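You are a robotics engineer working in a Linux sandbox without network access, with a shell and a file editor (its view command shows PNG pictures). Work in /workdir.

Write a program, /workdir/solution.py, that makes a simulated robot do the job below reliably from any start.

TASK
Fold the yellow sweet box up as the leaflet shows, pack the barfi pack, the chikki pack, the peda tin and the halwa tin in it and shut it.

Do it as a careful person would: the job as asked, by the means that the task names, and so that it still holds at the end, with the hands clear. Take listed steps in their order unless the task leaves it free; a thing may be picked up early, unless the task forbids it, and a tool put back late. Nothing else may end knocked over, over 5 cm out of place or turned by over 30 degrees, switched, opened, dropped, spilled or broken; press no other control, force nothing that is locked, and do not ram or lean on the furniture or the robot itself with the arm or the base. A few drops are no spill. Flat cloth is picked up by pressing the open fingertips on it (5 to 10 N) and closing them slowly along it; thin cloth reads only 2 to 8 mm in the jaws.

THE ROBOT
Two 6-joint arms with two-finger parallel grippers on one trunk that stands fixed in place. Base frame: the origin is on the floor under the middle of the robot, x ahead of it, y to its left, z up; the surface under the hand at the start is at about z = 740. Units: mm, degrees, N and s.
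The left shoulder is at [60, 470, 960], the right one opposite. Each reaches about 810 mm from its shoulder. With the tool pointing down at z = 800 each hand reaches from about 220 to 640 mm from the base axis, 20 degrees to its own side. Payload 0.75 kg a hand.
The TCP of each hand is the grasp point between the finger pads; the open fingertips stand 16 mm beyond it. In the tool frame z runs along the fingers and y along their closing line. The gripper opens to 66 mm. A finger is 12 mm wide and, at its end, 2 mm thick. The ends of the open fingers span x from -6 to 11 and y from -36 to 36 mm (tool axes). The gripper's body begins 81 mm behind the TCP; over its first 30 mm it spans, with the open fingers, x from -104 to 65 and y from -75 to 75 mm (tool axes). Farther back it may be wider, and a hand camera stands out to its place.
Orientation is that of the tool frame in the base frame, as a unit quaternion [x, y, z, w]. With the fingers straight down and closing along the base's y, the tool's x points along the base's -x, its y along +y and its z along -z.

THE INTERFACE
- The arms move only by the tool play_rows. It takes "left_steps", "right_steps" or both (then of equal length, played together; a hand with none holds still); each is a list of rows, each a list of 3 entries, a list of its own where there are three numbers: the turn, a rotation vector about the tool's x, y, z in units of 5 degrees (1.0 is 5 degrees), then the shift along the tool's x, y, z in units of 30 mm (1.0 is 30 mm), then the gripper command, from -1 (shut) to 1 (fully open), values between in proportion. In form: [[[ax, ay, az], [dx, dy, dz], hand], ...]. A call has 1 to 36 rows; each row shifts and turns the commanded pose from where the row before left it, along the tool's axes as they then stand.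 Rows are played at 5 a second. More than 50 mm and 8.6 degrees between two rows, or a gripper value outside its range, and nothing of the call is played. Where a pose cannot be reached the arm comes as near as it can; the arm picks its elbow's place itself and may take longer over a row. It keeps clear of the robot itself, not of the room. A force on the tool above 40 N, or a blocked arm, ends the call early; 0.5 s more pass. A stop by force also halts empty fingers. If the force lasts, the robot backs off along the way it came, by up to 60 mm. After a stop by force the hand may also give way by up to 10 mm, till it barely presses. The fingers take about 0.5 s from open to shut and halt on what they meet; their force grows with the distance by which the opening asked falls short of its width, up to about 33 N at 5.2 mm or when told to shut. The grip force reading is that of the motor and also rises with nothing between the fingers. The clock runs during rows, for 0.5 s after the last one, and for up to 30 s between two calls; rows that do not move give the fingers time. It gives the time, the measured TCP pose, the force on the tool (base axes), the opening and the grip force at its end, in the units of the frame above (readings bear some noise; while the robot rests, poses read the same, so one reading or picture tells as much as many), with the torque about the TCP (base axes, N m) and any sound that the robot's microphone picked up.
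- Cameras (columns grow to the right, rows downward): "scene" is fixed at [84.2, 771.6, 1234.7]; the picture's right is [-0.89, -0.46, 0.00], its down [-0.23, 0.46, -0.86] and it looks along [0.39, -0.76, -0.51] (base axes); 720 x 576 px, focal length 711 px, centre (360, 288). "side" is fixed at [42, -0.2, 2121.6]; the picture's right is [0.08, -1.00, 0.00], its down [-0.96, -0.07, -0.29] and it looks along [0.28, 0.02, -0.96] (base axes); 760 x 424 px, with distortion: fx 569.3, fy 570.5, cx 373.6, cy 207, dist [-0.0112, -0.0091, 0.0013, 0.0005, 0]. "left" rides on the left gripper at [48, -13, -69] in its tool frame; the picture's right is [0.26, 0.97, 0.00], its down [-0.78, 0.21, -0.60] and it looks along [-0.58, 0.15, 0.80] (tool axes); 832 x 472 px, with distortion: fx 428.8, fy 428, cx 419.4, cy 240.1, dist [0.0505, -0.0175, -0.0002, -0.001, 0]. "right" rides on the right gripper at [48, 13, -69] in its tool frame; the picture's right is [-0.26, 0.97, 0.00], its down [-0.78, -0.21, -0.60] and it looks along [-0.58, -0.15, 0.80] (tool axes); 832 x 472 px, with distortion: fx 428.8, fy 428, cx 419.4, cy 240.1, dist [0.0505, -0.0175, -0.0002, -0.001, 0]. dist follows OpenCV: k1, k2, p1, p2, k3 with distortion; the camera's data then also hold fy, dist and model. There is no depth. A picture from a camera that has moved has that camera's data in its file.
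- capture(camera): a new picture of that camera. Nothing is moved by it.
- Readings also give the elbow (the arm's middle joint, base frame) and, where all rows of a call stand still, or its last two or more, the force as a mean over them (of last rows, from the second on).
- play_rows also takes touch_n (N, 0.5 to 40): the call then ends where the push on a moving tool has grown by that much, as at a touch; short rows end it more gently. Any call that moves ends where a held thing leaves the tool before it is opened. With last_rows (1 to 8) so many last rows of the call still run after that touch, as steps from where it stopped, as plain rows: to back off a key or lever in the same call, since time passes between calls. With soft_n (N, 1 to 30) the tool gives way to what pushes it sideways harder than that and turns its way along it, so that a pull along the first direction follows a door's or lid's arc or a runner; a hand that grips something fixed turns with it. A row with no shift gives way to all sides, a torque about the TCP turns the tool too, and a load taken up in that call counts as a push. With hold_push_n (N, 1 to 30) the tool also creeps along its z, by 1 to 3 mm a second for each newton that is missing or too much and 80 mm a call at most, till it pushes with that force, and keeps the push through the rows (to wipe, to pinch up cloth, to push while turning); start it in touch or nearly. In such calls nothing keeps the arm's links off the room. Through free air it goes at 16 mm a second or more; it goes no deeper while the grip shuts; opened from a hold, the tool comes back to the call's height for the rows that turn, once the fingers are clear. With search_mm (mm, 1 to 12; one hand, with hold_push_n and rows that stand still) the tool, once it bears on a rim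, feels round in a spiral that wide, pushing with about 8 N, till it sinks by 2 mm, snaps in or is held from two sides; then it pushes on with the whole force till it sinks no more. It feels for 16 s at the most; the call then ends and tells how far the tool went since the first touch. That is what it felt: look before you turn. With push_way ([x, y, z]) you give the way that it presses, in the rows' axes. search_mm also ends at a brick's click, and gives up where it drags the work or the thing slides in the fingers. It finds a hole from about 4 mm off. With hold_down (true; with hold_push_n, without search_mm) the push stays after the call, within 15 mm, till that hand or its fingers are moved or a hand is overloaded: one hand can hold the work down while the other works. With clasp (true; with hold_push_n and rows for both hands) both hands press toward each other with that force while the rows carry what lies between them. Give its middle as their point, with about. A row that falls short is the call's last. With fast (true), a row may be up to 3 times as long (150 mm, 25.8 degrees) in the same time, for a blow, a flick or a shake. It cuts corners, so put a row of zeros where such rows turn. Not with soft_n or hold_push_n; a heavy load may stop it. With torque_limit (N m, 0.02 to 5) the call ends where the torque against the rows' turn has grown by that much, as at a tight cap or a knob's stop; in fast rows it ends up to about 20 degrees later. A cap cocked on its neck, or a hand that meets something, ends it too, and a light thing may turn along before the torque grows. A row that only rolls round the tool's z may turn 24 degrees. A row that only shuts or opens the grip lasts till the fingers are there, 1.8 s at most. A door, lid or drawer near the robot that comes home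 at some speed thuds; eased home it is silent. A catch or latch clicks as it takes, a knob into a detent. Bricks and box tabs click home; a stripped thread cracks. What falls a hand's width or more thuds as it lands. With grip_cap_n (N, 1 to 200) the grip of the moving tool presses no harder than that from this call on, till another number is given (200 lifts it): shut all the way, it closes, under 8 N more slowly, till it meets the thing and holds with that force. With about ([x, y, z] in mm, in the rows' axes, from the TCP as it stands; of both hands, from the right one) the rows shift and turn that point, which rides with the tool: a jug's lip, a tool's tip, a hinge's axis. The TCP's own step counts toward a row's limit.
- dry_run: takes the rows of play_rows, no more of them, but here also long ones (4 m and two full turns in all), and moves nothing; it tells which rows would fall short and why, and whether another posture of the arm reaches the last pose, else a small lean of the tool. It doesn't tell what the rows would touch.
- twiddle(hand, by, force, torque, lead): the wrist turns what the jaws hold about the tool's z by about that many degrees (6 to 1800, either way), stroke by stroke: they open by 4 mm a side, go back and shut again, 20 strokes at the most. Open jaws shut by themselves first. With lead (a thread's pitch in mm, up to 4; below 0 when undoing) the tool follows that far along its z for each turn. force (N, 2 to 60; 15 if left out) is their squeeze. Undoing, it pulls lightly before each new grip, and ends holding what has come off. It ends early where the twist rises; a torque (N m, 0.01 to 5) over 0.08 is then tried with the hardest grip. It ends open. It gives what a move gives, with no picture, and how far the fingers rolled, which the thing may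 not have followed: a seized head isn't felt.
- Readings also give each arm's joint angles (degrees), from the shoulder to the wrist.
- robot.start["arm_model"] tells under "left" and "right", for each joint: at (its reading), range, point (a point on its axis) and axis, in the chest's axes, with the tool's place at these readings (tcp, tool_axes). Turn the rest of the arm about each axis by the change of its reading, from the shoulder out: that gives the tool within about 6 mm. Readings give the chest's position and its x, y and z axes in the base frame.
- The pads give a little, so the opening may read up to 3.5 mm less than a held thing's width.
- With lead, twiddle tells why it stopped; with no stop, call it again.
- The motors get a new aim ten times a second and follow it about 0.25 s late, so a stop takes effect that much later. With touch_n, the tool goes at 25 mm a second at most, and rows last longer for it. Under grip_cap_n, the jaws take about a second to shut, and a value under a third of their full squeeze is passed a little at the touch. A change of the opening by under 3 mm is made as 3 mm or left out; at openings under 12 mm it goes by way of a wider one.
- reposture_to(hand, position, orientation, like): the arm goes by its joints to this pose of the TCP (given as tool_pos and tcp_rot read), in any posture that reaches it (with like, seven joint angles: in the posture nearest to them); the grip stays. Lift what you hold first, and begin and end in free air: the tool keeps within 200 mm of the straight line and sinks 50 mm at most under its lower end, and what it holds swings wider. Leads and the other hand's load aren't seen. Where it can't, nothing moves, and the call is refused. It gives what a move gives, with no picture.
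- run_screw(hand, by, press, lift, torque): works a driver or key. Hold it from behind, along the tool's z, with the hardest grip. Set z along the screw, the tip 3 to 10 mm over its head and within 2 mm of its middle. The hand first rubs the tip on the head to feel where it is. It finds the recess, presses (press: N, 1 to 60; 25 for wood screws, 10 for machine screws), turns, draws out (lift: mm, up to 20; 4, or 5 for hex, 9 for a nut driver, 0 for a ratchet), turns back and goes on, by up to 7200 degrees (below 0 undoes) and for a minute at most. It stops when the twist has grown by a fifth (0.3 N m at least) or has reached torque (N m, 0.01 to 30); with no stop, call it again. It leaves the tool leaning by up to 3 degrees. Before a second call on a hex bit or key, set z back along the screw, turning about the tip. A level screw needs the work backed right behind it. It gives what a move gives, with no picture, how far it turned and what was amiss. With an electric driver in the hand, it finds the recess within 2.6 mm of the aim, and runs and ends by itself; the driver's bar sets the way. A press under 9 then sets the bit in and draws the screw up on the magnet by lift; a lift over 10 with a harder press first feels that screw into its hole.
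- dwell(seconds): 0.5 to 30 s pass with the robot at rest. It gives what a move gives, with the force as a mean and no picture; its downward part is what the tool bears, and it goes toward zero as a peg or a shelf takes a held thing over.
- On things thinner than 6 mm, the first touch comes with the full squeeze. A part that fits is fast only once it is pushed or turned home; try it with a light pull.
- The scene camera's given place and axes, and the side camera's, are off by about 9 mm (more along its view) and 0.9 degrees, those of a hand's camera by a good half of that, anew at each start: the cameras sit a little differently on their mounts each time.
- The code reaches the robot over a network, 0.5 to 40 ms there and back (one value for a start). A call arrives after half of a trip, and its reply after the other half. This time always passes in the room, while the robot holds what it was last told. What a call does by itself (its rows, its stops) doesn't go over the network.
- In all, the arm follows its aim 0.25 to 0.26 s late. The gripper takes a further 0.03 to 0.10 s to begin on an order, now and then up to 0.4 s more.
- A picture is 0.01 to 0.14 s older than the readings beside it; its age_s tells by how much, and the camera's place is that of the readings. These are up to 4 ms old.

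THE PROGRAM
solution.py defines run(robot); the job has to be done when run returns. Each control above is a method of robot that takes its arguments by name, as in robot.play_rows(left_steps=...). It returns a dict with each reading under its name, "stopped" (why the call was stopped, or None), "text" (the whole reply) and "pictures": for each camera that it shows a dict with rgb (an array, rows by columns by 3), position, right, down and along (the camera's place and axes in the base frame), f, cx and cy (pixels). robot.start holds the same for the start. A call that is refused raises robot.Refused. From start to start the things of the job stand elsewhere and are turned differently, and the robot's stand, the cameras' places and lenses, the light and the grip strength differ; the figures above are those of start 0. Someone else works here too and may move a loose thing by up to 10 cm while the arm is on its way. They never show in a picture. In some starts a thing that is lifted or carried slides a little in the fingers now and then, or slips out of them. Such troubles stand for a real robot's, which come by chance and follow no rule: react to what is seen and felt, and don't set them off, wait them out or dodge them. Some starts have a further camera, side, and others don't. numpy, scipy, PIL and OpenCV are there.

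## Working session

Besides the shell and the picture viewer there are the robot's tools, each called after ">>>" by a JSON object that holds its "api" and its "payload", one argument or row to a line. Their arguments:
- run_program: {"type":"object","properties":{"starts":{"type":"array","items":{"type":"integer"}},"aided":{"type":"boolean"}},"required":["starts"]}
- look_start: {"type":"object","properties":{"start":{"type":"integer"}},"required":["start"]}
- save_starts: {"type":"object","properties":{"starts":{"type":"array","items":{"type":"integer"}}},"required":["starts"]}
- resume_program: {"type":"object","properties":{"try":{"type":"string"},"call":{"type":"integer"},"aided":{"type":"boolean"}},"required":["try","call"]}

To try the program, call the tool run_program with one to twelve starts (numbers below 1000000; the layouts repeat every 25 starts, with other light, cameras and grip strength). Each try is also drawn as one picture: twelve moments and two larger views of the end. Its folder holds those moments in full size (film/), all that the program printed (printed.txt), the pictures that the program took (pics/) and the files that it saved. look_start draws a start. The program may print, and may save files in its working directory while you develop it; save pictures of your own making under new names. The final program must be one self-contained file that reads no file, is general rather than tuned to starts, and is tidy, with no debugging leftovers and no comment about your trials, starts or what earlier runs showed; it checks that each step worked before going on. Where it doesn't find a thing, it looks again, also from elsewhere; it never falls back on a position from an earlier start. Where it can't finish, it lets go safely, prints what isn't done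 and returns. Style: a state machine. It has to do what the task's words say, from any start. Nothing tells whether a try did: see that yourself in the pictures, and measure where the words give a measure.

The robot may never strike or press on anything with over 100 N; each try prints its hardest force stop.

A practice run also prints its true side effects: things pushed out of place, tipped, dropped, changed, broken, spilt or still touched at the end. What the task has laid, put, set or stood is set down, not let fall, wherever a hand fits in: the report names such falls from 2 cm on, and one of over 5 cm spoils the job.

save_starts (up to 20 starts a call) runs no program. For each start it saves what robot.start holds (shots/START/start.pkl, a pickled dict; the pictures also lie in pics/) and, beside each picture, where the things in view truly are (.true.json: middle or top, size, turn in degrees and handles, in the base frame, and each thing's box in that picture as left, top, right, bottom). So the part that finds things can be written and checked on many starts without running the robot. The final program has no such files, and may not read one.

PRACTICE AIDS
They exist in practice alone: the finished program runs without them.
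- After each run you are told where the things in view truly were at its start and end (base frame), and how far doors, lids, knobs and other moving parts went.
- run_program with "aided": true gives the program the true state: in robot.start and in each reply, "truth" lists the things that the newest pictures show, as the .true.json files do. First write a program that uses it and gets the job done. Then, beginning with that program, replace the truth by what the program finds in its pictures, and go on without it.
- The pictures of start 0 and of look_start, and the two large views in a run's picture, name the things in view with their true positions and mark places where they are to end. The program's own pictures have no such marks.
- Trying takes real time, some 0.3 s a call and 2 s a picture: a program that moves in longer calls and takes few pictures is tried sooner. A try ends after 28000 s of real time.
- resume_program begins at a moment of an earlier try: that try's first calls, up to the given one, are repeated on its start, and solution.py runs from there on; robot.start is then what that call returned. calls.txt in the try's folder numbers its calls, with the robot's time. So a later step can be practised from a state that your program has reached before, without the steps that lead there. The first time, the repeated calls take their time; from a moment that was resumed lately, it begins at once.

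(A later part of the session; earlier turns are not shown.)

View /workdir/runs/143_start122/film.png

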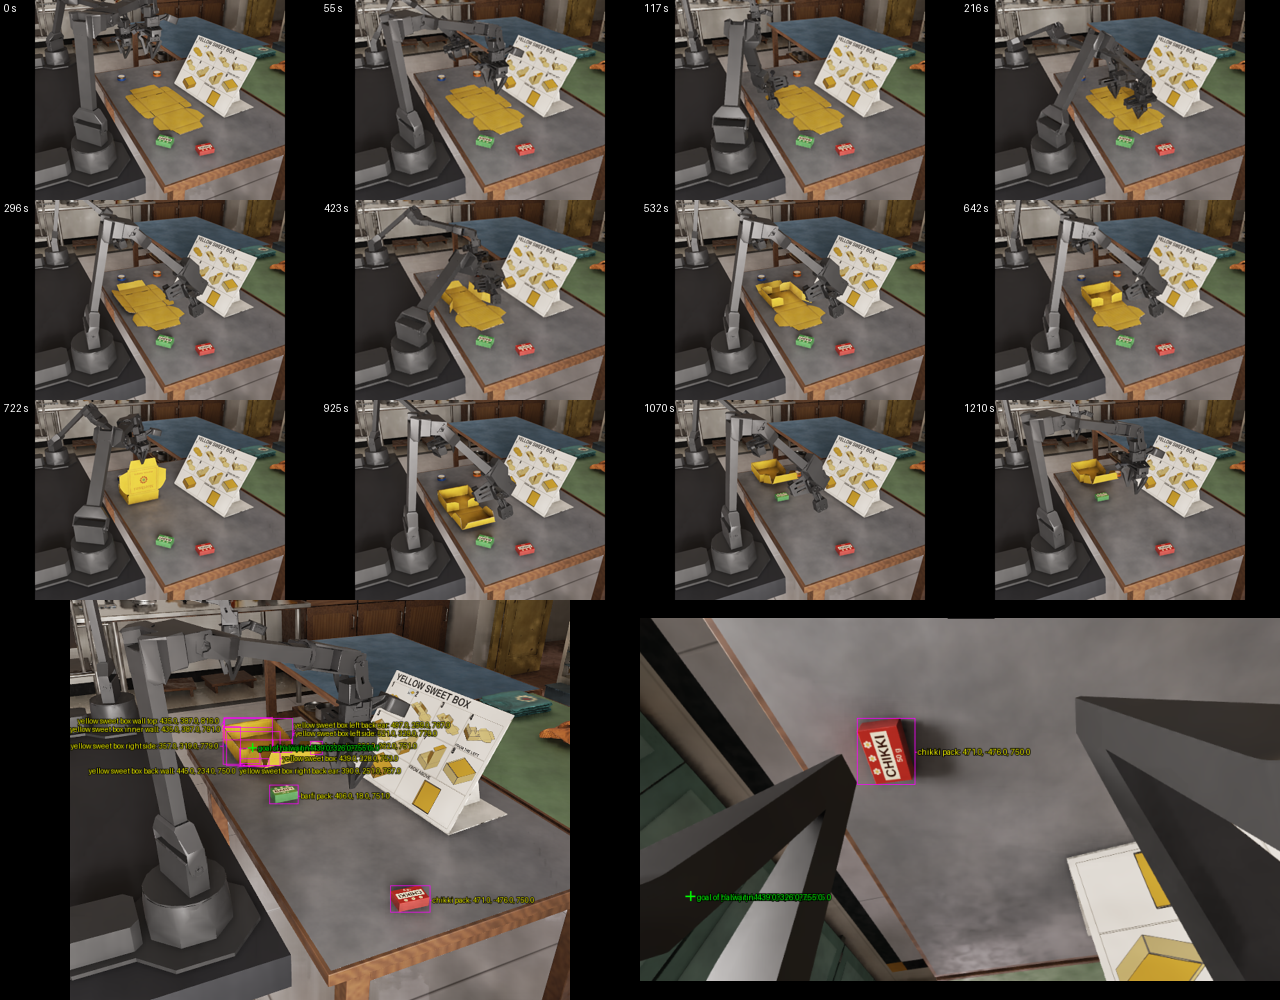

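```bash
cd /workdir; wc -l src/*.py; cat src/h_porter.py
```

```text
    72 src/a_geom.py
   174 src/b_arm.py
   212 src/c_rig.py
    74 src/d_box.py
   267 src/e_vision.py
   101 src/f_eyes.py
   414 src/g_hands.py
   124 src/h_porter.py
   447 src/i_job.py
  1885 total


class Porter:
    """Takes the sweets from place to place."""

    def __init__(self, hands, eyes, sweets, leaflet):
        self.hands, self.rig, self.eyes, self.sweets, self.leaflet = hands, hands.rig, eyes, sweets, leaflet

    def obstacles(self, sweet):
        """Points of all that stands up from the table, but for that sweet."""
        box = self.hands.surface()
        return np.vstack([box[box[:, 2] > TABLE + 6], self.leaflet, [0, 0, 0]] + [each.surface() for each in self.sweets if each is not sweet])

    @staticmethod
    def grasp(sweet, pose, place, yaw, floor=0.0):
        tool = rot_z(yaw) @ attitude(*pose)
        return Spot(np.r_[place, TABLE + floor + sweet.height / 2] + (sweet.height / 2 - 6) * tool[:, 2], tool, sweet.width)

    def plan(self, sweet, goals, leans, floor, yaw_step=30, least=0.0):
        """The hand's spots for taking the sweet and for leaving it at one of the goals (place and heading); or None."""
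        obstacles = self.obstacles(sweet)

        def ends(choice):
            pose, yaw, goal = choice
            return self.grasp(sweet, pose, sweet.place, yaw), self.grasp(sweet, pose, *goal, floor)

        def spots(choice):
            start, end = ends(choice)
            yield from (start.but(UP * lift, 66) for lift in (0, 40, 90))
            yield from (end.but(opening=0), end.but(UP * 70))
            yield from self.route(sweet, start, end, obstacles)

        yaws = range(0, 360, yaw_step) if sweet.round else (sweet.yaw, sweet.yaw + 180)
        choices = [((along, across, facing), yaw, (place, yaw if turned is None else turned)) for along, across in leans
                   for place, turned in goals for yaw in sorted(yaws, key=lambda yaw: abs(wrap(yaw - (turned or 0))))
                   for facing in (180, 0)]
        choice = self.rig.choose(hand_for(sweet.place), spots, choices, [obstacles], least, 4.9)
        return choice and (*ends(choice), choice[2][0], choice[2][1] - choice[1])

    @staticmethod
    def route(sweet, start, end, obstacles):
        """Spots along which the held sweet goes from above its start to above its end, no higher than it must."""
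        count = start.rows_to(end, 25.0) + 1
        spots, lifts = [start.towards(end, part) for part in np.linspace(0, 1, count)], []
        for spot in spots:
            away = np.linalg.norm(obstacles[:, :2] - spot.tip[:2], axis=1)
            lift = np.max(obstacles[away < sweet.radius + 12, 2] - TABLE + 12, initial=18)
            while spot.but(lift * UP).distance(np.vstack([obstacles[away < 200], [0, 0, 0]])) < 10:
                lift += 10
            lifts.append(lift)
        return [spot.but(max(lifts[max(k - 1, 0):k + 2]) * UP) for k, spot in enumerate(spots)]

    def carry(self, sweet, plan, aside=np.zeros(3)):
        """Picks the sweet up and sets it down as planned; it comes down that far aside until it is just above the other sweets."""
        rig, hand, (start, end, place, turn) = self.rig, hand_for(sweet.place), plan
        self.hands.approach(hand, start.but(36 * UP, 66))
        start = start.but(self.offset(hand, sweet))
        rig.go(hand, start.but(24 * UP, 66), start.but(opening=66), step=6)
        if rig.actual(hand).tip[2] > start.tip[2] + 7:
            raise Stopped("the fingers came down on something")
        rig.go(hand, start.but(opening=0), start.but(opening=0), grip_cap_n=12)
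        if not self.holds(hand, sweet):
            raise Stopped("the fingers missed the " + sweet.name)
        end = end.but(UP * (rig.actual(hand).tip[2] - start.tip[2]))
        sweet.held_by = hand
        route = self.route(sweet, start, end.but(aside), self.obstacles(sweet))
        rig.go(hand, *[spot.but(opening=0) for spot in route], step=26, free=True, loaded=True)
        if not self.holds(hand, sweet):
            raise Stopped("the " + sweet.name + " slipped out")
        sweet.place, sweet.yaw = place, sweet.yaw + turn
        if aside.any():
            rig.go(hand, end.but(aside + 28 * UP, 0), end.but(27 * UP, 0), step=12)
        rig.go(hand, end.but(14 * UP, 0), step=12, free=True)
        rig.go(hand, end.but(opening=0), end.but(opening=0, push=-2.5 * UP), step=4)
        self.release(sweet, end)

    def offset(self, hand, sweet):
        """How far the sweet is from its known place, as the hand above it sees it; nothing if too little of it shows from here."""
        for miss, pose in sweet.finds(self.eyes.take(hand)):
            if np.linalg.norm(pose[:2] - sweet.place) < 13 and (sweet.round or abs(wrap(2 * (pose[2] - sweet.yaw))) < 20):
                return np.r_[pose[:2] - sweet.place, 0] * (miss < 2.4)
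        if np.linalg.norm(sweet.place - sweet.missed_at) < 6:      # it has been found at this very place again since
            return np.zeros(3)
        sweet.missed_at = sweet.place
        raise Stopped("the " + sweet.name + " is no longer where it was seen")

    def holds(self, hand, sweet):
        return sweet.width - 9 < self.rig.arms[hand].width < sweet.width + 9

    def release(self, sweet, spot):
        hand, sweet.held_by = sweet.held_by, None
        opened = spot.but(opening=self.rig.arms[hand].width + 8)
        self.rig.go(hand, opened, opened, opened.but(UP * (TABLE + 75 - spot.tip[2])), step=10, grip_cap_n=200)

    def set_down(self, sweet):
        """After a stop: lowers the sweet where it is, if it is still in the fingers, until it rests on something."""
        rig, hand = self.rig, sweet.held_by
        spot = rig.actual(hand).but(opening=0)
        sweet.place = spot.tip[:2]
        while self.holds(hand, sweet) and rig.actual(hand).tip[2] < spot.tip[2] + 4 and spot.tip[2] > TABLE + 3:
            spot = spot.but(-UP * min(8.0, spot.tip[2] - TABLE - 2))
            rig.go(hand, spot, step=4)
        self.release(sweet, rig.actual(hand))

    def draw_in(self, sweet, goal):
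        """Slides a sweet that no grasp reaches some way towards the goal, with the shut fingers over its far edge or on its top."""
        rig, hand = self.rig, hand_for(sweet.place)
        top = np.r_[sweet.place, TABLE + sweet.height]
        way = np.r_[goal - sweet.place, 0] / np.linalg.norm(goal - sweet.place)
        bearing = np.degrees(np.arctan2(way[1], way[0]))

        def spot(pose, drawn, lift, push=(0, 0, 0)):
            return Spot(top + (drawn - pose[0]) * way + lift * UP, rot_z(bearing) @ attitude(*pose[1:]), 0, push)

        pose = rig.choose(hand, lambda pose: [spot(pose, 0, 0), spot(pose, 0, 65), spot(pose, 90, 0)],
                          [(beyond, lean, across, 0) for beyond in (sweet.radius + 10, 0) for across in (0, 15, -15, 30, -30)
                           for lean in (20, 30, 40, 50)], [self.obstacles(sweet)], ample=0.0)
        self.hands.approach(hand, spot(pose, 0, 10))
        rig.go(hand, spot(pose, 0, 0), spot(pose, 0, -3, -4 * UP), spot(pose, 90, -3, -4 * UP), spot(pose, 90, 15), step=6)
        sweet.place = sweet.place + 80 * way[:2]


def hand_for(place):
    return "left" if place[1] > 0 else "right"
```

```bash
cd /workdir; cat src/i_job.py
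```

```text
# ---------------------------------------------------------------- the job

MIDDLE = np.array([400.0, 0.0, TABLE])
FOR_WALLS, FOR_LID, FOR_PACKING = (397, -30), (400, -60), (370, 15)     # where the box is worked on: x, and y towards the lid
SIDES = {"near": -1, "far": 1}
BERTHS = ((35, -16, 0), (-36, -17, 0), (30, 37, 90), (-30, 37, 90))     # x, y and heading of each sweet in the box


class Job:
    """The states of the job. Each one does one thing, looks at what came of it and returns the state to go on with."""

    def __init__(self, robot):
        self.rig = Rig(robot)
        self.eyes = Eyes(self.rig)
        self.sweets = list_sweets()
        self.hands = self.porter = self.table_ends = None
        self.state = self.find_blank
        self.tries, self.doubts, self.last_seen, self.fold_to, self.locked = Counter(), {}, {}, {}, ()

    def work(self):
        stops = 0
        while self.state:
            try:
                if stops:
                    self.recover(stops)
                    stops = 0
                self.state = self.state()
            except Stopped:
                stops += 1

    def attempt(self, what, limit):
        """Counts a try, and returns how many went before it."""
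        self.tries[what] += 1
        if self.tries[what] > limit:
            raise Trouble("could not " + what)
        return self.tries[what] - 1

    def recover(self, stops):
        self.attempt("move the arms freely", 40)
        if "other arm" in self.rig.reply["text"]:
            self.rig.shrink_back(self.rig.upper_first()[stops % 3 == 0])
        self.withdraw()
        if self.porter:
            self.look()

    def withdraw(self):
        """Sets down what is held, and takes one hand after the other away from the work."""
        for sweet in self.sweets:
            if sweet.held_by:
                self.porter.set_down(sweet)
        for hand in self.rig.upper_first():
            if self.hands:
                self.hands.let_go(hand)
            self.stand_aside([hand])

    def stand_aside(self, hands):
        self.rig.rise(hands, 190)
        self.rig.travel({hand: Spot((380, -370 * SIGN[hand], TABLE + 230), DOWN, 66) for hand in hands})

    # ------------------------------------------------------------ looking

    def expect(self, name, angle, doubt):
        """Notes what the next move should make of a crease, and returns its angle so far."""
        before, self.hands.angles[name], self.doubts[name] = self.hands.angles[name], angle, doubt
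        return before

    def look(self):
        """Looks at the box from both ends and from the side, and finds its place and the angles of its creases."""
        hands, eyes = self.hands, self.eyes
        lengthwise = hands.frame.local(hands.surface())[:, 1]
        targets = {hands.front: min(lengthwise.min() + 130, 20), hands.back: max(lengthwise.max() - 130, -20)}
        hands.part()
        self.rig.travel({hand: eyes.spot(hand, hands.frame.place((0, y, 20)), -90 * SIGN[hand], 38, 340) for hand, y in targets.items()})
        fit = self.fit([eyes.take(name) for name in (*HANDS, "scene")])
        if fit.agreement < 0.75:
            self.stand_aside(HANDS)
            fit = max(fit, self.fit([eyes.take(name) for name in (*HANDS, "scene")]), key=lambda fit: fit.agreement)
        hands.frame, hands.angles = fit.box()
        hands.angles.update({name: 88.0 for name in EARS if hands.angles[name] > 55})      # folded in, they hardly show
        self.doubts = {name: 40.0 for name in EARS if hands.angles[PANELS[name][0]] > 45}
        if fit.agreement < 0.6:
            self.attempt("make out the box", 4)
            self.look()
        self.last_seen = dict(hands.angles)

    def fit(self, views):
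        """The box as the views show it: as expected, else pushed out of place, else folded otherwise, else as last seen."""
        best, expected = None, self.hands.angles
        for angles, frame_doubt, least, enough in ((expected, (8, 8, 4), 2.0, 0.88), (expected, (45, 45, 15), 2.0, 0.88),
                                                   (expected, (20, 20, 8), 20.0, 0.8), (self.last_seen, (45, 45, 15), 2.0, 0.88),
                                                   (self.last_seen, (45, 45, 15), 15.0, 0.88)):
            fit = Fit(views, best.box()[0] if best else self.hands.frame, angles, frame_doubt,
                      {name: self.doubts.get(name, least) if angles is expected else least for name in CREASES if name not in self.locked})
            fit.search()
            fit.refine()
            if not best or fit.agreement > best.agreement + 0.04:
                best = fit
            if best.agreement > enough:
                break
        return best

    def in_box(self, place):
        return bool(np.all(np.abs(self.hands.frame.local(np.r_[place, 0])[:2]) < (68, 56))) and self.hands.angles["front"] > 60

    def peer(self, sweet, place, distance):
        """What a hand's camera finds of the sweet when it looks at that place."""
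        hand, inside = hand_for(sweet.place if sweet.place is not None and abs(place[1]) < 130 else place), self.in_box(place)
        target = np.r_[place, TABLE + 12]
        away = shoulder(hand) - target
        bearing = np.degrees(np.arctan2(away[1], away[0]))
        sights = [(bearing + turn, slope, distance + more) for slope in ((12, 20) if inside else (35, 20, 50))
                  for more in (0, 60) for turn in (0, 30, -30, 60, -60, 90, -90, 120, -120)]
        sight = self.rig.choose(hand, lambda sight: [self.eyes.spot(hand, target, *sight)], sights,
                                [self.porter.obstacles(None), self.rig.aimed(other(hand)).points()])
        self.hands.approach(hand, self.eyes.spot(hand, target, *sight))
        return sweet.finds(self.eyes.take(hand), CARD * inside)

    def likely_places(self, sweet):
        if sweet.place is not None:
            yield sweet.place, 200
        self.stand_aside(HANDS)
        for miss, pose in sweet.finds(self.eyes.take("scene"))[:2]:
            if miss < 12:
                yield pose[:2], 200
        yield self.hands.frame.origin[:2], 260
        for y, x in itertools.product((360, -360, 150, -150), (340, 520, 680)):
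            yield np.array([x, y], float), 330

    def locate(self, sweet):
        """Finds the sweet from close by: where it was, else where the fixed camera shows it, else anywhere on the table."""
        for place, distance in self.likely_places(sweet):
            for _ in range(3):
                finds = self.peer(sweet, place, distance)
                if not finds or finds[0][0] > (9 if distance < 250 else 20):
                    break
                miss, pose = finds[0]
                if miss < (6 if self.in_box(place) else 3) and np.linalg.norm(pose[:2] - place) < 30:
                    sweet.place, sweet.yaw, sweet.viewed, sweet.packed = pose[:2], pose[2], True, self.in_box(pose[:2])
                    return
                place, distance = pose[:2], 200
        raise Trouble("could not find the " + sweet.name)

    # ------------------------------------------------------------ keeping the place of work in order

    def station(self, place):
        return Frame(place[0], place[1] * self.hands.frame.lid_side, 0.0, self.hands.frame.lid_side)

    def intrusions(self, sweet, places):
        """How far the sweet, at each of these places, would reach into the room that the box and the fingers along its edges need."""
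        hands, walls, rolled = self.hands, self.station(FOR_WALLS), {"front": 90, "top": 90, "inner": 90}
        zones = [(surface(self.station(FOR_PACKING), {**rolled, "near wing": 90, "far wing": 90, "flap": 55}), 15)]
        if hands.angles["flap"] < 48:
            zones += [(surface(self.station(FOR_LID), rolled), 38)]
        if hands.angles["front"] < 60:
            zones += [(surface(walls, {"lid": 90}), 38), (surface(walls, {}), 15)]
            zones += [(surface(hands.frame.towards(walls, part), {}), 4) for part in np.linspace(0.1, 0.9, 9)]
        return np.max([sweet.radius + margin - cdist(places, points[:, :2]).min(1) for points, margin in zones], axis=0)

    def in_the_way(self, sweet):
        return not sweet.packed and self.intrusions(sweet, [sweet.place])[0] > 0

    def put_by(self, sweet):
        """Takes the sweet to a free place beside the work, no further out than the table is known to go."""
        side = np.sign(sweet.place[1])
        places = np.array([(x, side * y) for x in range(290, 560, 15) for y in np.arange(self.table_ends[side], 245, -12)])
        places = places[cdist(places, [each.place for each in self.sweets if each is not sweet]).min(1) > 85]
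        costs = 30 * np.maximum(self.intrusions(sweet, places) + 8, 0) + cdist(places, [sweet.place, (440, 330 * side)]).sum(1)
        goals = []
        for place in places[np.argsort(costs)[:40]]:
            if len(goals) < 3 and all(np.linalg.norm(place - goal) > 40 for goal, _ in goals):
                goals.append((place, None))
        leans = [(0, 0)] + [(along, across) for lean in (8, 16, 24, 32) for along in (lean, -lean) for across in (0, 6, -6)]
        plan = (self.porter.plan(sweet, goals, leans, 0.0)
                or self.porter.plan(sweet, goals, [(along, 0) for along in (38, -38, 44, -44)], 0.0, 10, -3.0))
        if plan:
            self.porter.carry(sweet, plan)
        else:
            self.porter.draw_in(sweet, np.array([400, side * self.table_ends[side]]))

    def settled(self, station):
        """True if the box stands at that station with no sweet in its way; else does one thing about it."""
        hands, goal = self.hands, self.station(station)
        for sweet in self.sweets:
            if self.in_the_way(sweet) and self.tries["clear the " + sweet.name] < 3:
                self.attempt("clear the " + sweet.name, 3)
                self.locate(sweet)
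                if self.in_the_way(sweet):
                    self.put_by(sweet)
                    self.locate(sweet)
                self.look()
                return False
        move, slack = (hands.slide, (10, 10, 4)) if hands.angles["front"] > 80 else (hands.drag, (12, 20, 6))
        leniency = 1 + self.tries["bring the box to its place of work"] / 12
        if np.all(np.abs([*(hands.frame.origin - goal.origin)[:2], hands.frame.yaw]) < leniency * np.array(slack)):
            return True
        self.attempt("bring the box to its place of work", 20)
        move(goal)
        hands.frame = goal
        self.look()
        return False

    def prised(self, hand, names, point, out, length, held_at, enough=12):
        """True if these creases stand open enough for a finger to get behind the flap; else prises it up."""
        if sum(self.hands.angles[name] for name in names) > enough:
            return True
        tilts = (2.1, 1.3, 2.1, 2.9, 0.5)
        tilt = tilts[self.attempt("prise up the " + names[0], 9) % len(tilts)]
        for name in names:
            self.expect(name, 24 / len(names), 12)
        self.hands.hold(other(hand), 0, held_at, (28, 22) if self.locked else (40, 34, 28))
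        self.hands.prise(hand, Crease(self.hands.frame, point, out, length), tilt)
        self.look()
        return False

    def inner_wall_prised(self):
        return self.hands.angles["front"] > 12 or self.prised(self.hands.front, ["inner", "top"], (0, -125.5), (0, -1), 51.5, 100)

    def fold(self, hand, name, crease, rest, first_to, *how):
        """Folds a flap over so that it comes to rest at about the angle 'rest'; further than before, if it fell short."""
        self.attempt("fold the " + name, 5)
        angle = self.expect(name, rest, 30)
        to = min(self.fold_to[name] + 1.3 * (rest - angle), 172) if name in self.fold_to and angle > rest - 20 else first_to
        self.fold_to[name] = to
        self.hands.fold(hand, crease, angle, to, *how)

    # ------------------------------------------------------------ states

    def find_blank(self):
        def blank_in(views):
            fits = [min((Fit(views, Frame(*MIDDLE[:2], yaw, lid_side), {}, (70, 70, 25), {}) for yaw in (-60, 0, 60)), key=Fit.search)
                    for lid_side in (1, -1)]
            return max((fit.refine() for fit in fits), key=lambda fit: fit.agreement)

        more = 25 * self.attempt("find the flat box", 4)
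        self.stand_aside(HANDS)
        best = blank_in([self.eyes.take("scene", (3, 0.3))])
        if best.agreement < 0.65:
            self.rig.travel({hand: self.eyes.spot(hand, MIDDLE, -90 * SIGN[hand], 38, 420 - more) for hand in HANDS})
            best = blank_in([self.eyes.take(hand, (8, 3)) for hand in HANDS])
        if best.agreement < 0.65:
            return self.find_blank
        frame = best.box()[0]
        if cos(frame.yaw) < 0:
            frame = Frame(*frame.origin[:2], wrap(frame.yaw + 180), -frame.lid_side)
        self.hands = Hands(self.rig, frame)
        return self.calibrate

    def calibrate(self):
        """Pictures of the flat blank from many sides tell how far the arms and cameras are off their readings."""
        rig, eyes, frame, sightings = self.rig, self.eyes, self.hands.frame, []
        for hand in HANDS:
            for spot in eyes.survey(hand, frame, 14):
                rig.travel({hand: spot})
                seen = sighting(eyes.take(hand, (15, 4)), frame)
                if seen:
                    sightings.append((hand, rig.arms[hand].q, *seen))
            self.stand_aside([hand])
        view = eyes.take("scene", (3, 0.3))
        check = Fit([view], frame, {}, (40, 40, 15), {})
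        check.search()
        moved = np.linalg.norm(check.refine().box()[0].origin - frame.origin) > 4 and self.tries["find the flat box"] < 3
        if moved or min(sum(seen[0] == hand for seen in sightings) for hand in HANDS) < 8:
            return self.find_blank
        self.hands.frame = eyes.calibrate(sightings, frame, view)
        return self.find_sweets

    def find_sweets(self):
        view = self.eyes.take("scene")
        self.porter = Porter(self.hands, self.eyes, self.sweets, find_leaflet(view))
        for sweet in self.sweets:
            sweet.place = next((pose[:2] for miss, pose in sweet.finds(view) if miss < 12), None)
        return self.view_sweets

    def view_sweets(self):
        for sweet in self.sweets:
            if not sweet.viewed:
                self.locate(sweet)
        self.table_ends = {side: max(350, *(side * sweet.place[1] for sweet in self.sweets)) for side in (-1, 1)}
        self.look()
        return self.fold_sides

    def fold_sides(self):
        hands = self.hands
        if not (self.settled(FOR_WALLS) and self.inner_wall_prised()
                and all(self.prised(hands.front, [name + " side"], (81.6 * side, -45), (side, 0), 51, 58) for name, side in SIDES.items())):
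            return self.fold_sides
        low = {name + " side": side for name, side in SIDES.items() if hands.angles[name + " side"] < 86}
        if not low:
            return self.fold_ears
        hands.hold(hands.back, 0, 45)
        for name, side in low.items():
            self.fold(hands.front, name, Crease(hands.frame, (81.6 * side, -25), (side, 0), 51), 91, 157, (-10, -15, -20, -25), 8, 9)
        self.look()
        return self.fold_sides

    def fold_ears(self):
        for side, end in (("far", "front"), ("near", "front"), ("near", "back"), ("far", "back")):
            name = "%s %s ear" % (side, end)
            if self.hands.angles[name] < 55:
                if self.settled(FOR_WALLS):
                    self.attempt("fold the " + name, 4)
                    self.expect(name, 88, 40)
                    self.hands.fold_ear(SIDES[side], 1 if end == "back" else -1)
                    self.look()
                return self.fold_ears
        return self.roll_front

    def roll_front(self):
        hands = self.hands
        if hands.angles["front"] > 84 and (self.rig.clicks or self.tries["lock the front wall"] > 3):
            self.locked = ("front", "top", "inner", "near front ear", "far front ear")
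            hands.angles.update(dict.fromkeys(self.locked, 90.0))
            return self.fold_back
        if min(hands.angles[name] for name in EARS) < 55:
            return self.fold_ears
        for name, side in SIDES.items():
            angle = hands.angles[name + " side"]
            if not 80 < angle < 90.5 and self.tries["set the %s side" % name] < 2 + self.tries["lock the front wall"]:
                if self.settled(FOR_WALLS):
                    self.attempt("set the %s side" % name, 9)
                    self.expect(name + " side", SIDE_ANGLE, 6)
                    hands.unbrace(hands.back, hands.brace(hands.back, side, SIDE_ANGLE + (6 if angle < 85 else -2)))
                    self.look()
                return self.roll_front
        if self.settled(FOR_WALLS) and self.inner_wall_prised():
            self.attempt("lock the front wall", 7)
            self.rig.clicks = 0
            try:
                hands.roll()
                hands.seat()
            finally:
                for name, sprung in (("front", 52), ("top", 25), ("inner", 80)):
                    self.expect(name, 90 if self.rig.clicks else sprung, 30)
            self.look()
        return self.roll_front

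    def fold_back(self):
        """The back wall is folded up, and laid back with the lid so that the wings can be creased against the table."""
        hands = self.hands
        if hands.angles["flap"] > 44 and hands.angles["back"] < 9:
            return self.fold_wings
        if self.settled(FOR_LID) and (hands.angles["back"] > 6 or self.prised(hands.back, ["flap"], (0, 255.6), (0, 1), 42.2, 28, 18)):
            self.attempt("fold the back wall", 5)
            try:
                hands.swing_lid(True)
            finally:
                self.expect("back", 4, 12)
                self.expect("flap", 58, 30)
            self.look()
        return self.fold_back

    def fold_wings(self):
        hands = self.hands
        wings = {name + " wing": side for name, side in SIDES.items()}
        low = [name for name in wings if hands.angles[name] < 90.5 - 1.5 * self.tries["fold the " + name]]
        high = [name for name in wings if hands.angles[name] > 100 and self.tries["ease the " + name] < 3]
        if not low and not high and hands.angles["flap"] > 48:
            return self.raise_lid
        if (self.settled(FOR_LID) and all(self.prised(hands.back, [name], (77.1 * wings[name], 204), (wings[name], 0), 42.5, 28) for name in low)
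                and self.prised(hands.back, ["flap"], (0, 255.6), (0, 1), 42.2, 28)):
            hands.hold(hands.front, 0, 140, (28, 22, 34))
            for name in low + high:
                crease = Crease(hands.frame, (77.1 * wings[name], 208), (wings[name], 0), 42.5)
                if name in low:
                    self.fold(hands.back, name, crease, 96, 156, (10, 15, 20, 25), 8, 5)
                self.expect(name, 95, 20)
                hands.ease(hands.back, crease, 95 if name in low else 90 - 8 * self.attempt("ease the " + name, 3))
            if hands.angles["flap"] <= 48:
                self.fold(hands.back, "flap", Crease(hands.frame, (0, 255.6), (0, 1), 42.2), 58, 112, (0, -8, 8, -16, 16), 3, 4)
            self.look()
        return self.fold_wings

    def raise_lid(self):
        if self.hands.angles["back"] > 18:
            return self.pack
        if self.settled(FOR_PACKING):
            self.attempt("raise the lid", 4)
            try:
                self.hands.raise_lid(not any(sweet.packed for sweet in self.sweets))
            finally:
                self.expect("back", 30, 15)
                self.expect("lid", 2 + self.hands.angles["lid"] / 2, 6)
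            self.look()
        return self.raise_lid

    def pack(self):
        for sweet, (x, y, turn) in zip(self.sweets, BERTHS):
            if not sweet.packed:
                self.locate(sweet)
                if not sweet.packed:
                    self.attempt("pack the " + sweet.name, 7)
                    frame = self.hands.frame
                    plan = self.porter.plan(sweet, [(frame.place((x, y, 0))[:2], frame.yaw + turn)],
                                            [(along, 0) for along in (0, -8, 8, -16, 16, -24, 24)], CARD)
                    self.stand_aside([other(hand_for(sweet.place))])
                    if plan:
                        self.porter.carry(sweet, plan, frame.axes @ (0, -9 * (y > 0), 0))      # past the ears, which may lean in
                    else:
                        self.put_by(sweet)
                    self.look()
                return self.pack
        return self.shut

    def shut(self):
        angles = self.hands.angles
        if angles["back"] > 84 and angles["back"] + angles["lid"] > 176:
            self.stand_aside(HANDS)
            return None
        if angles["back"] <= 18:
            return self.raise_lid
        if not self.settled(FOR_PACKING):
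            return self.shut
        if angles["flap"] < 42:
            self.attempt("fold the flap again", 3)
            try:
                self.hands.swing_lid(False)
            finally:
                for name, sprung, doubt in (("back", 10, 30), ("lid", 25, 30), ("flap", 58, 3)):
                    self.expect(name, sprung, doubt)
            self.look()
        else:
            self.attempt("shut the lid", 4)
            try:
                self.hands.shut()
            finally:
                for name in ("back", "lid", "flap"):
                    self.expect(name, 90, 30)
            self.rig.wait(5)
            self.look()
        return self.shut


def run(robot):
    job = Job(robot)
    try:
        job.work()
    except (Trouble, robot.Refused) as trouble:
        print("Stopped in the step '%s': %s." % (job.state.__name__.replace("_", " "), trouble))
        print("Not packed: %s. The box is not shut." % (", ".join(sweet.name for sweet in job.sweets if not sweet.packed) or "nothing"))
        try:
            job.withdraw()
        except (Stopped, robot.Refused):
            print("The hands could not be taken clear.")
    else:
        print("The box is folded, packed and shut.")
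```

```bash
cd /workdir; cat src/a_geom.py src/c_rig.py src/d_box.py
```

```text
import itertools
import re
from collections import Counter

import cv2
import numpy as np
from scipy.optimize import least_squares
from scipy.spatial.distance import cdist
from scipy.spatial.transform import Rotation

TABLE = 740.0
HANDS = ("left", "right")
SIGN = {"left": -1, "right": 1}
DOWN = np.diag([-1.0, 1.0, -1.0])
UP = np.array([0.0, 0.0, 1.0])
BENCH = 177.0           # the hands keep ahead of this x, clear of the robot's own stand
LEAFLET = 580.0         # and, over the box, short of the leaflet, which slopes back from beyond this x


class Trouble(Exception):
    """The job cannot go on."""


class Stopped(Exception):
    """The robot broke off a move."""


def other(hand):
    return HANDS[1 - HANDS.index(hand)]


# ---------------------------------------------------------------- geometry

def rot_y(a):
    c, s = cos(a), sin(a)
    return np.array([[c, 0, s], [0, 1, 0], [-s, 0, c]])


def rot_z(a):
    c, s = cos(a), sin(a)
    return np.array([[c, -s, 0], [s, c, 0], [0, 0, 1]])


def rot(vector):
    """Rotation matrix of a rotation vector in degrees."""
    return cv2.Rodrigues(np.radians(np.asarray(vector, float)))[0]


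def rot_vector(matrix):
    return np.degrees(Rotation.from_matrix(matrix).as_rotvec())


def cos(a):
    return np.cos(np.radians(a))


def sin(a):
    return np.sin(np.radians(a))


def heading(a):
    return np.array([cos(a), sin(a), 0.0])


def wrap(a):
    return (a + 180.0) % 360.0 - 180.0


def attitude(lean_x, lean_y, facing):
    """Fingers down, the body leaning towards +x and +y, the camera side at the bearing 'facing'."""
    return rot([-lean_y, lean_x, 0]) @ rot_z(facing - 180.0) @ DOWN



class Spot:
    """Where a hand is to be: the point between its fingertips, its axes, its opening and its push (N)."""

    def __init__(self, tip, tool, opening, push=(0.0, 0.0, 0.0)):
        self.tip, self.tool, self.opening = np.asarray(tip, float), tool, float(opening)
        self.push = np.asarray(push, float)

    def but(self, shift=(0, 0, 0), opening=None, push=None):
        return Spot(self.tip + shift, self.tool, self.opening if opening is None else opening,
                    self.push if push is None else push)

    def towards(self, end, part):
        turn = rot_vector(self.tool.T @ end.tool)
        return Spot(self.tip + (end.tip - self.tip) * part, self.tool @ rot(turn * part),
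                    self.opening + (end.opening - self.opening) * part, self.push + (end.push - self.push) * part)

    def rows_to(self, end, step):
        turn = np.linalg.norm(rot_vector(self.tool.T @ end.tool))
        return int(max(np.linalg.norm(end.tip - self.tip) / step, turn / 5, np.linalg.norm(end.push - self.push) / 8,
                       abs(end.opening - self.opening) / 25)) + 1

    def points(self):
        return self.tip + hand_points(self.opening) @ self.tool.T

    def distance(self, points):
        return distance_to_hand(points, self.tip, self.tool, self.opening).min()


class Rig:
    """Both arms: moves them through spots and keeps their readings."""

    def __init__(self, robot):
        self.robot = robot
        self.reply, self.clicks = robot.start, 0
        self.arms = {hand: Arm(hand, robot.start) for hand in HANDS}

    def aimed(self, hand):
        arm = self.arms[hand]
        return Spot(*arm.tip(arm.aim), arm.opening, arm.push)

    def actual(self, hand):
        arm = self.arms[hand]
        return Spot(*arm.tip(arm.q), arm.width)

    def line_steps(self, paths, step):
        """Joint angles, opening and push, row by row, for hands that pass through their spots in time together."""
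        spots = {hand: [self.aimed(hand)] + list(path) for hand, path in paths.items()}
        steps = {hand: [] for hand in paths}
        for k in range(max(len(path) for path in paths.values())):
            legs = {hand: (path[min(k, len(path) - 1)], path[min(k + 1, len(path) - 1)]) for hand, path in spots.items()}
            count = max(start.rows_to(end, step) for start, end in legs.values())
            for hand, (start, end) in legs.items():
                arm = self.arms[hand]
                for i in range(1, count + 1):
                    spot = start.towards(end, i / count)
                    q = arm.joints_for(spot.tip, spot.tool, steps[hand][-1][0] if steps[hand] else arm.aim)
                    steps[hand].append((q, spot.opening, spot.push))
        return steps

    def joint_steps(self, hand, spot, swerve):
        """The same for a hand whose joints all turn evenly, except that it keeps its height, keeps off the stand
        and swerves that far to its own side."""
        arm, start = self.arms[hand], self.aimed(hand)
        change = arm.joints_for(spot.tip, spot.tool) - arm.aim
        count = int(max(np.linalg.norm(spot.tip - start.tip) / 30, np.abs(change[3:]).sum() / 7, np.abs(change[:3]).sum() / 4)) + 1
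        count, steps = count + swerve // 15, []
        for part in np.arange(1, count + 1) / count:
            q = arm.aim + change * part
            passed, bow = Spot(*arm.tip(q), spot.opening), sin(180 * part)
            shift = np.array([max(0.0, BENCH + 30 * bow - passed.points()[:, 0].min()), -SIGN[hand] * swerve * bow,
                              max(0.0, min(start.tip[2], spot.tip[2]) - passed.tip[2])])
            steps.append((arm.joints_for(passed.tip + shift, passed.tool, q) if np.abs(shift).max() > 1 else q, spot.opening, spot.push))
        return steps

    def steps_past(self, hand, spot):
        """Joint steps that swerve no more than it takes to keep off the other hand."""
        resting = self.aimed(other(hand)).points()
        least = min(12.0, spot.distance(resting) - 3, self.aimed(hand).distance(resting) - 3)
        for swerve in (0, 30, 60, 90):
            steps = self.joint_steps(hand, spot, swerve)
            if all(Spot(*self.arms[hand].tip(q), opening).distance(resting) > least for q, opening, _ in steps):
                break
        return steps

    def play(self, steps, free=False, loaded=False, **options):
        """Plays the steps. Card that slips from between the fingers stops the robot too: unless loaded, it goes on from there."""
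        count, done = max(len(path) for path in steps.values()) + 1, 0
        while done < count:
            rows = {hand + "_steps": [self.arms[hand].row(*path[min(i, len(path) - 1)])
                                      for i in range(done, min(count, done + 36))] for hand, path in steps.items()}
            self.note(self.robot.play_rows(**rows, **options))
            why = self.reply["stopped"] or ("out of reach" in self.reply["text"] and "a pose was out of reach")
            if not why:
                done += 36
                continue
            holding = {hand: [(arm.aim, arm.opening, arm.push)] for hand, arm in self.arms.items() if hand not in steps and arm.push.any()}
            for arm in self.arms.values():
                arm.adopt()
            slip = re.search(r"row (\d+).*held thing left", why)
            if loaded or not slip:
                raise Stopped(why)
            if holding:
                self.play(holding)
            done = min(done + int(slip[1]), count - 1)
        for hand in steps:
            if free and not self.arms[hand].lost:
                self.arms[hand].learn(0.3)

    def move(self, paths, step=20.0, **options):
        self.play(self.line_steps(paths, step), **options)

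    def go(self, hand, *spots, **options):
        self.move({hand: spots}, **options)

    def sink(self, hand, most):
        """Push down harder, by so many newtons at most, till the hand is as low as it was sent; True if it gets there."""
        spot = self.aimed(hand)
        for more in range(3, most + 1, 3):
            if self.actual(hand).tip[2] > spot.tip[2] + 0.5:
                self.go(hand, spot.but(push=spot.push - more * UP))
        return self.actual(hand).tip[2] < spot.tip[2] + 3

    def rise(self, hands, height):
        """Stop pushing, then go straight up until the fingertips are that high above the table."""
        spots = {hand: self.aimed(hand).but(push=(0, 0, 0)) for hand in hands}
        paths = {hand: [spot, spot.but(UP * (TABLE + height - spot.tip[2]))] for hand, spot in spots.items()
                 if spot.tip[2] < TABLE + height - 5}
        if paths:
            self.move(paths)

    def upper_first(self):
        return sorted(HANDS, key=lambda hand: -self.actual(hand).tip[2])

    def shrink_back(self, hand):
        """Straight away from the other hand: arms that are too close may move in no other way."""
        own, others = (spot.tip - 150 * spot.tool[:, 2] for spot in (self.actual(hand), self.actual(other(hand))))
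        way = np.maximum(own - others, (-np.inf, -np.inf, 0))
        self.go(hand, self.actual(hand).but(29 * way / np.linalg.norm(way), self.arms[hand].opening), step=15)

    def travel(self, spots):
        """Through free air, joint by joint."""
        self.play({hand: self.joint_steps(hand, spot, 0) if len(spots) > 1 else self.steps_past(hand, spot)
                   for hand, spot in spots.items()}, free=True)
        for hand in spots:
            arm = self.arms[hand]
            if arm.lost:
                tcp, tool = arm.commanded
                self.note(self.robot.reposture_to(hand=hand, position=tcp.tolist(),
                                                  orientation=Rotation.from_matrix(tool).as_quat().tolist()))
                arm.lost = False

    def room(self, hand, spots, others=(), enough=-np.inf):
        """The least that the spots leave to the joints' ends, the table, the other things and the stand, which the robot
        guards by its readings."""
        arm, least, q = self.arms[hand], np.inf, np.zeros(6)
        for spot in spots:
            points, q = spot.points(), q + wrap(arm.joints_for(spot.tip, spot.tool) - q)
            wrist, tool, _, _ = forward(hand, q)
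            as_read = wrist + TO_TIP * tool[:, 2] + (points - spot.tip) @ spot.tool @ tool.T
            least = min(least, joint_room(q), points[48:, 2].min() - TABLE - 8, points[:, 0].min() - BENCH + 7,
                        as_read[:, 0].min() - BENCH, *(spot.distance(body) - 5 for body in others))
            if least <= enough:
                break
        return least

    def choose(self, hand, spots_for, choices, others=None, least=-np.inf, ample=12.0):
        """The earliest of the choices whose spots leave ample room, else the one that leaves most, if that is enough."""
        others = [self.aimed(other(hand)).points()] if others is None else others
        best = (least, None)
        for choice in choices:
            room = self.room(hand, spots_for(choice), others, best[0])
            if room > best[0]:
                best = (room, choice)
            if room > ample:
                break
        return best[1]

    def wait(self, seconds):
        self.note(self.robot.dwell(seconds=seconds))

    def note(self, reply):
        self.reply = reply
        self.clicks += reply["text"].count("click")
        for arm in self.arms.values():
            arm.read(reply)


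class Frame:
    """The box's frame on the table: x across it away from the robot, y towards the lid, z up."""

    def __init__(self, x, y, yaw, lid_side):
        self.origin = np.array([x, y, TABLE])
        self.yaw, self.lid_side = yaw, lid_side
        self.axes = rot_z(yaw) @ np.diag([1.0, lid_side, 1.0])

    def place(self, points):
        return self.origin + np.asarray(points, float) @ self.axes.T

    def local(self, points):
        return (points - self.origin) @ self.axes

    def towards(self, end, part):
        x, y, _ = self.origin + (end.origin - self.origin) * part
        return Frame(x, y, self.yaw + (end.yaw - self.yaw) * part, self.lid_side)

    def tool(self, lean_x, lean_y, facing):
        return rot_z(self.yaw) @ attitude(lean_x, lean_y * self.lid_side, facing * self.lid_side)

    def spot(self, point, pose, opening=0.0, push=(0, 0, 0)):
        return Spot(self.place(point), self.tool(*pose), opening, self.axes @ push)


# ---------------------------------------------------------------- the box

def mirrored(outline):
    return [(-x, y) for x, y in outline]


def whole(half):
    return half + mirrored(half)[::-1]


def list_panels():
    """Each panel's parent, a point of its crease, the way out from the crease, and its outline on the flat blank."""
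    panels = {
        "base": (None, (0, 0), (1, 0), whole([(81.6, -71.6), (81.6, 71.6)])),
        "front": ("base", (0, -71.6), (0, -1), whole([(83.1, -71.6), (83.1, -122.6)])),
        "top": ("front", (0, -122.6), (0, -1), whole([(78.2, -122.6), (78.2, -129.4)])),
        "inner": ("top", (0, -129.4), (0, -1),
                  whole([(78, -129.4), (75, -176.7), (61, -176.7), (59.5, -179.8), (28.5, -179.8), (27, -176.7)])),
        "back": ("base", (0, 71.6), (0, 1), whole([(80.6, 71.6), (80.6, 122.6)])),
        "lid": ("back", (0, 122.6), (0, 1), whole([(77.1, 122.6), (77.1, 255.6)])),
        "flap": ("lid", (0, 255.6), (0, 1), whole([(72, 255.6), (60, 297.8)]))}
    for name, s in (("far", 1), ("near", -1)):
        for part, parent, (x, y), (dx, dy), outline in (
                ("side", "base", (81.6, 0), (1, 0), [(81.6, -68.2), (132.6, -68.2), (132.6, 68.2), (81.6, 68.2)]),
                ("front ear", name + " side", (107, -68.2), (0, -1),
                 [(84.3, -68.2), (84.3, -126.8), (120, -126.8), (130, -107), (130, -68.2)]),
                ("back ear", name + " side", (107, 68.2), (0, 1),
                 [(84.3, 68.2), (84.3, 125.3), (120, 125.3), (130, 106), (130, 68.2)]),
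                ("wing", "lid", (77.1, 204), (1, 0),
                 [(77.1, 127.8), (88, 131.5), (99, 141), (110, 157), (119.4, 176), (119.4, 232), (77.1, 248.3)])):
            panels[name + " " + part] = (parent, (s * x, y), (s * dx, dy), outline if s > 0 else mirrored(outline))
    return panels


PANELS = list_panels()
CREASES = [name for name in PANELS if name != "base"]
EARS = [name for name in PANELS if name.endswith("ear")]
CARD = 3.0
SLOT = [(26.7, -65.8), (63.2, -65.8), (63.2, -61.3), (26.7, -61.3)]


def folded(angles):
    """For each panel, the turn and the shift that take it from the flat blank to its place in the box's frame."""
    places = {}
    for name, (parent, point, out, _) in PANELS.items():
        turn, shift = places[parent] if parent else (np.eye(3), np.zeros(3))
        pivot = np.array([*point, CARD / 2])
        own = rot(np.array([out[1], -out[0], 0.0]) * angles.get(name, 0.0))
        places[name] = (turn @ own, shift + turn @ (pivot - own @ pivot))
    return places


def rim(outline, step):
    """Points along an outline on the flat blank."""
    corners = np.array(outline, float)
    points = [np.linspace(a, b, int(np.linalg.norm(b - a) / step) + 1, endpoint=False)
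              for a, b in zip(corners, np.roll(corners, -1, 0))]
    return np.c_[np.vstack(points), np.full(sum(map(len, points)), CARD / 2)]


def spread(name):
    """Points all over a panel, on the flat blank."""
    points = rim(PANELS[name][3], 12.0)
    return np.vstack([points.mean(0) + (points - points.mean(0))[::step] / step for step in (1, 2, 4)])


SPREADS = {name: spread(name) for name in PANELS}


def surface(frame, angles):
    """Points all over the box, in the base frame."""
    return frame.place(np.vstack([SPREADS[name] @ turn.T + shift for name, (turn, shift) in folded(angles).items()]))
```

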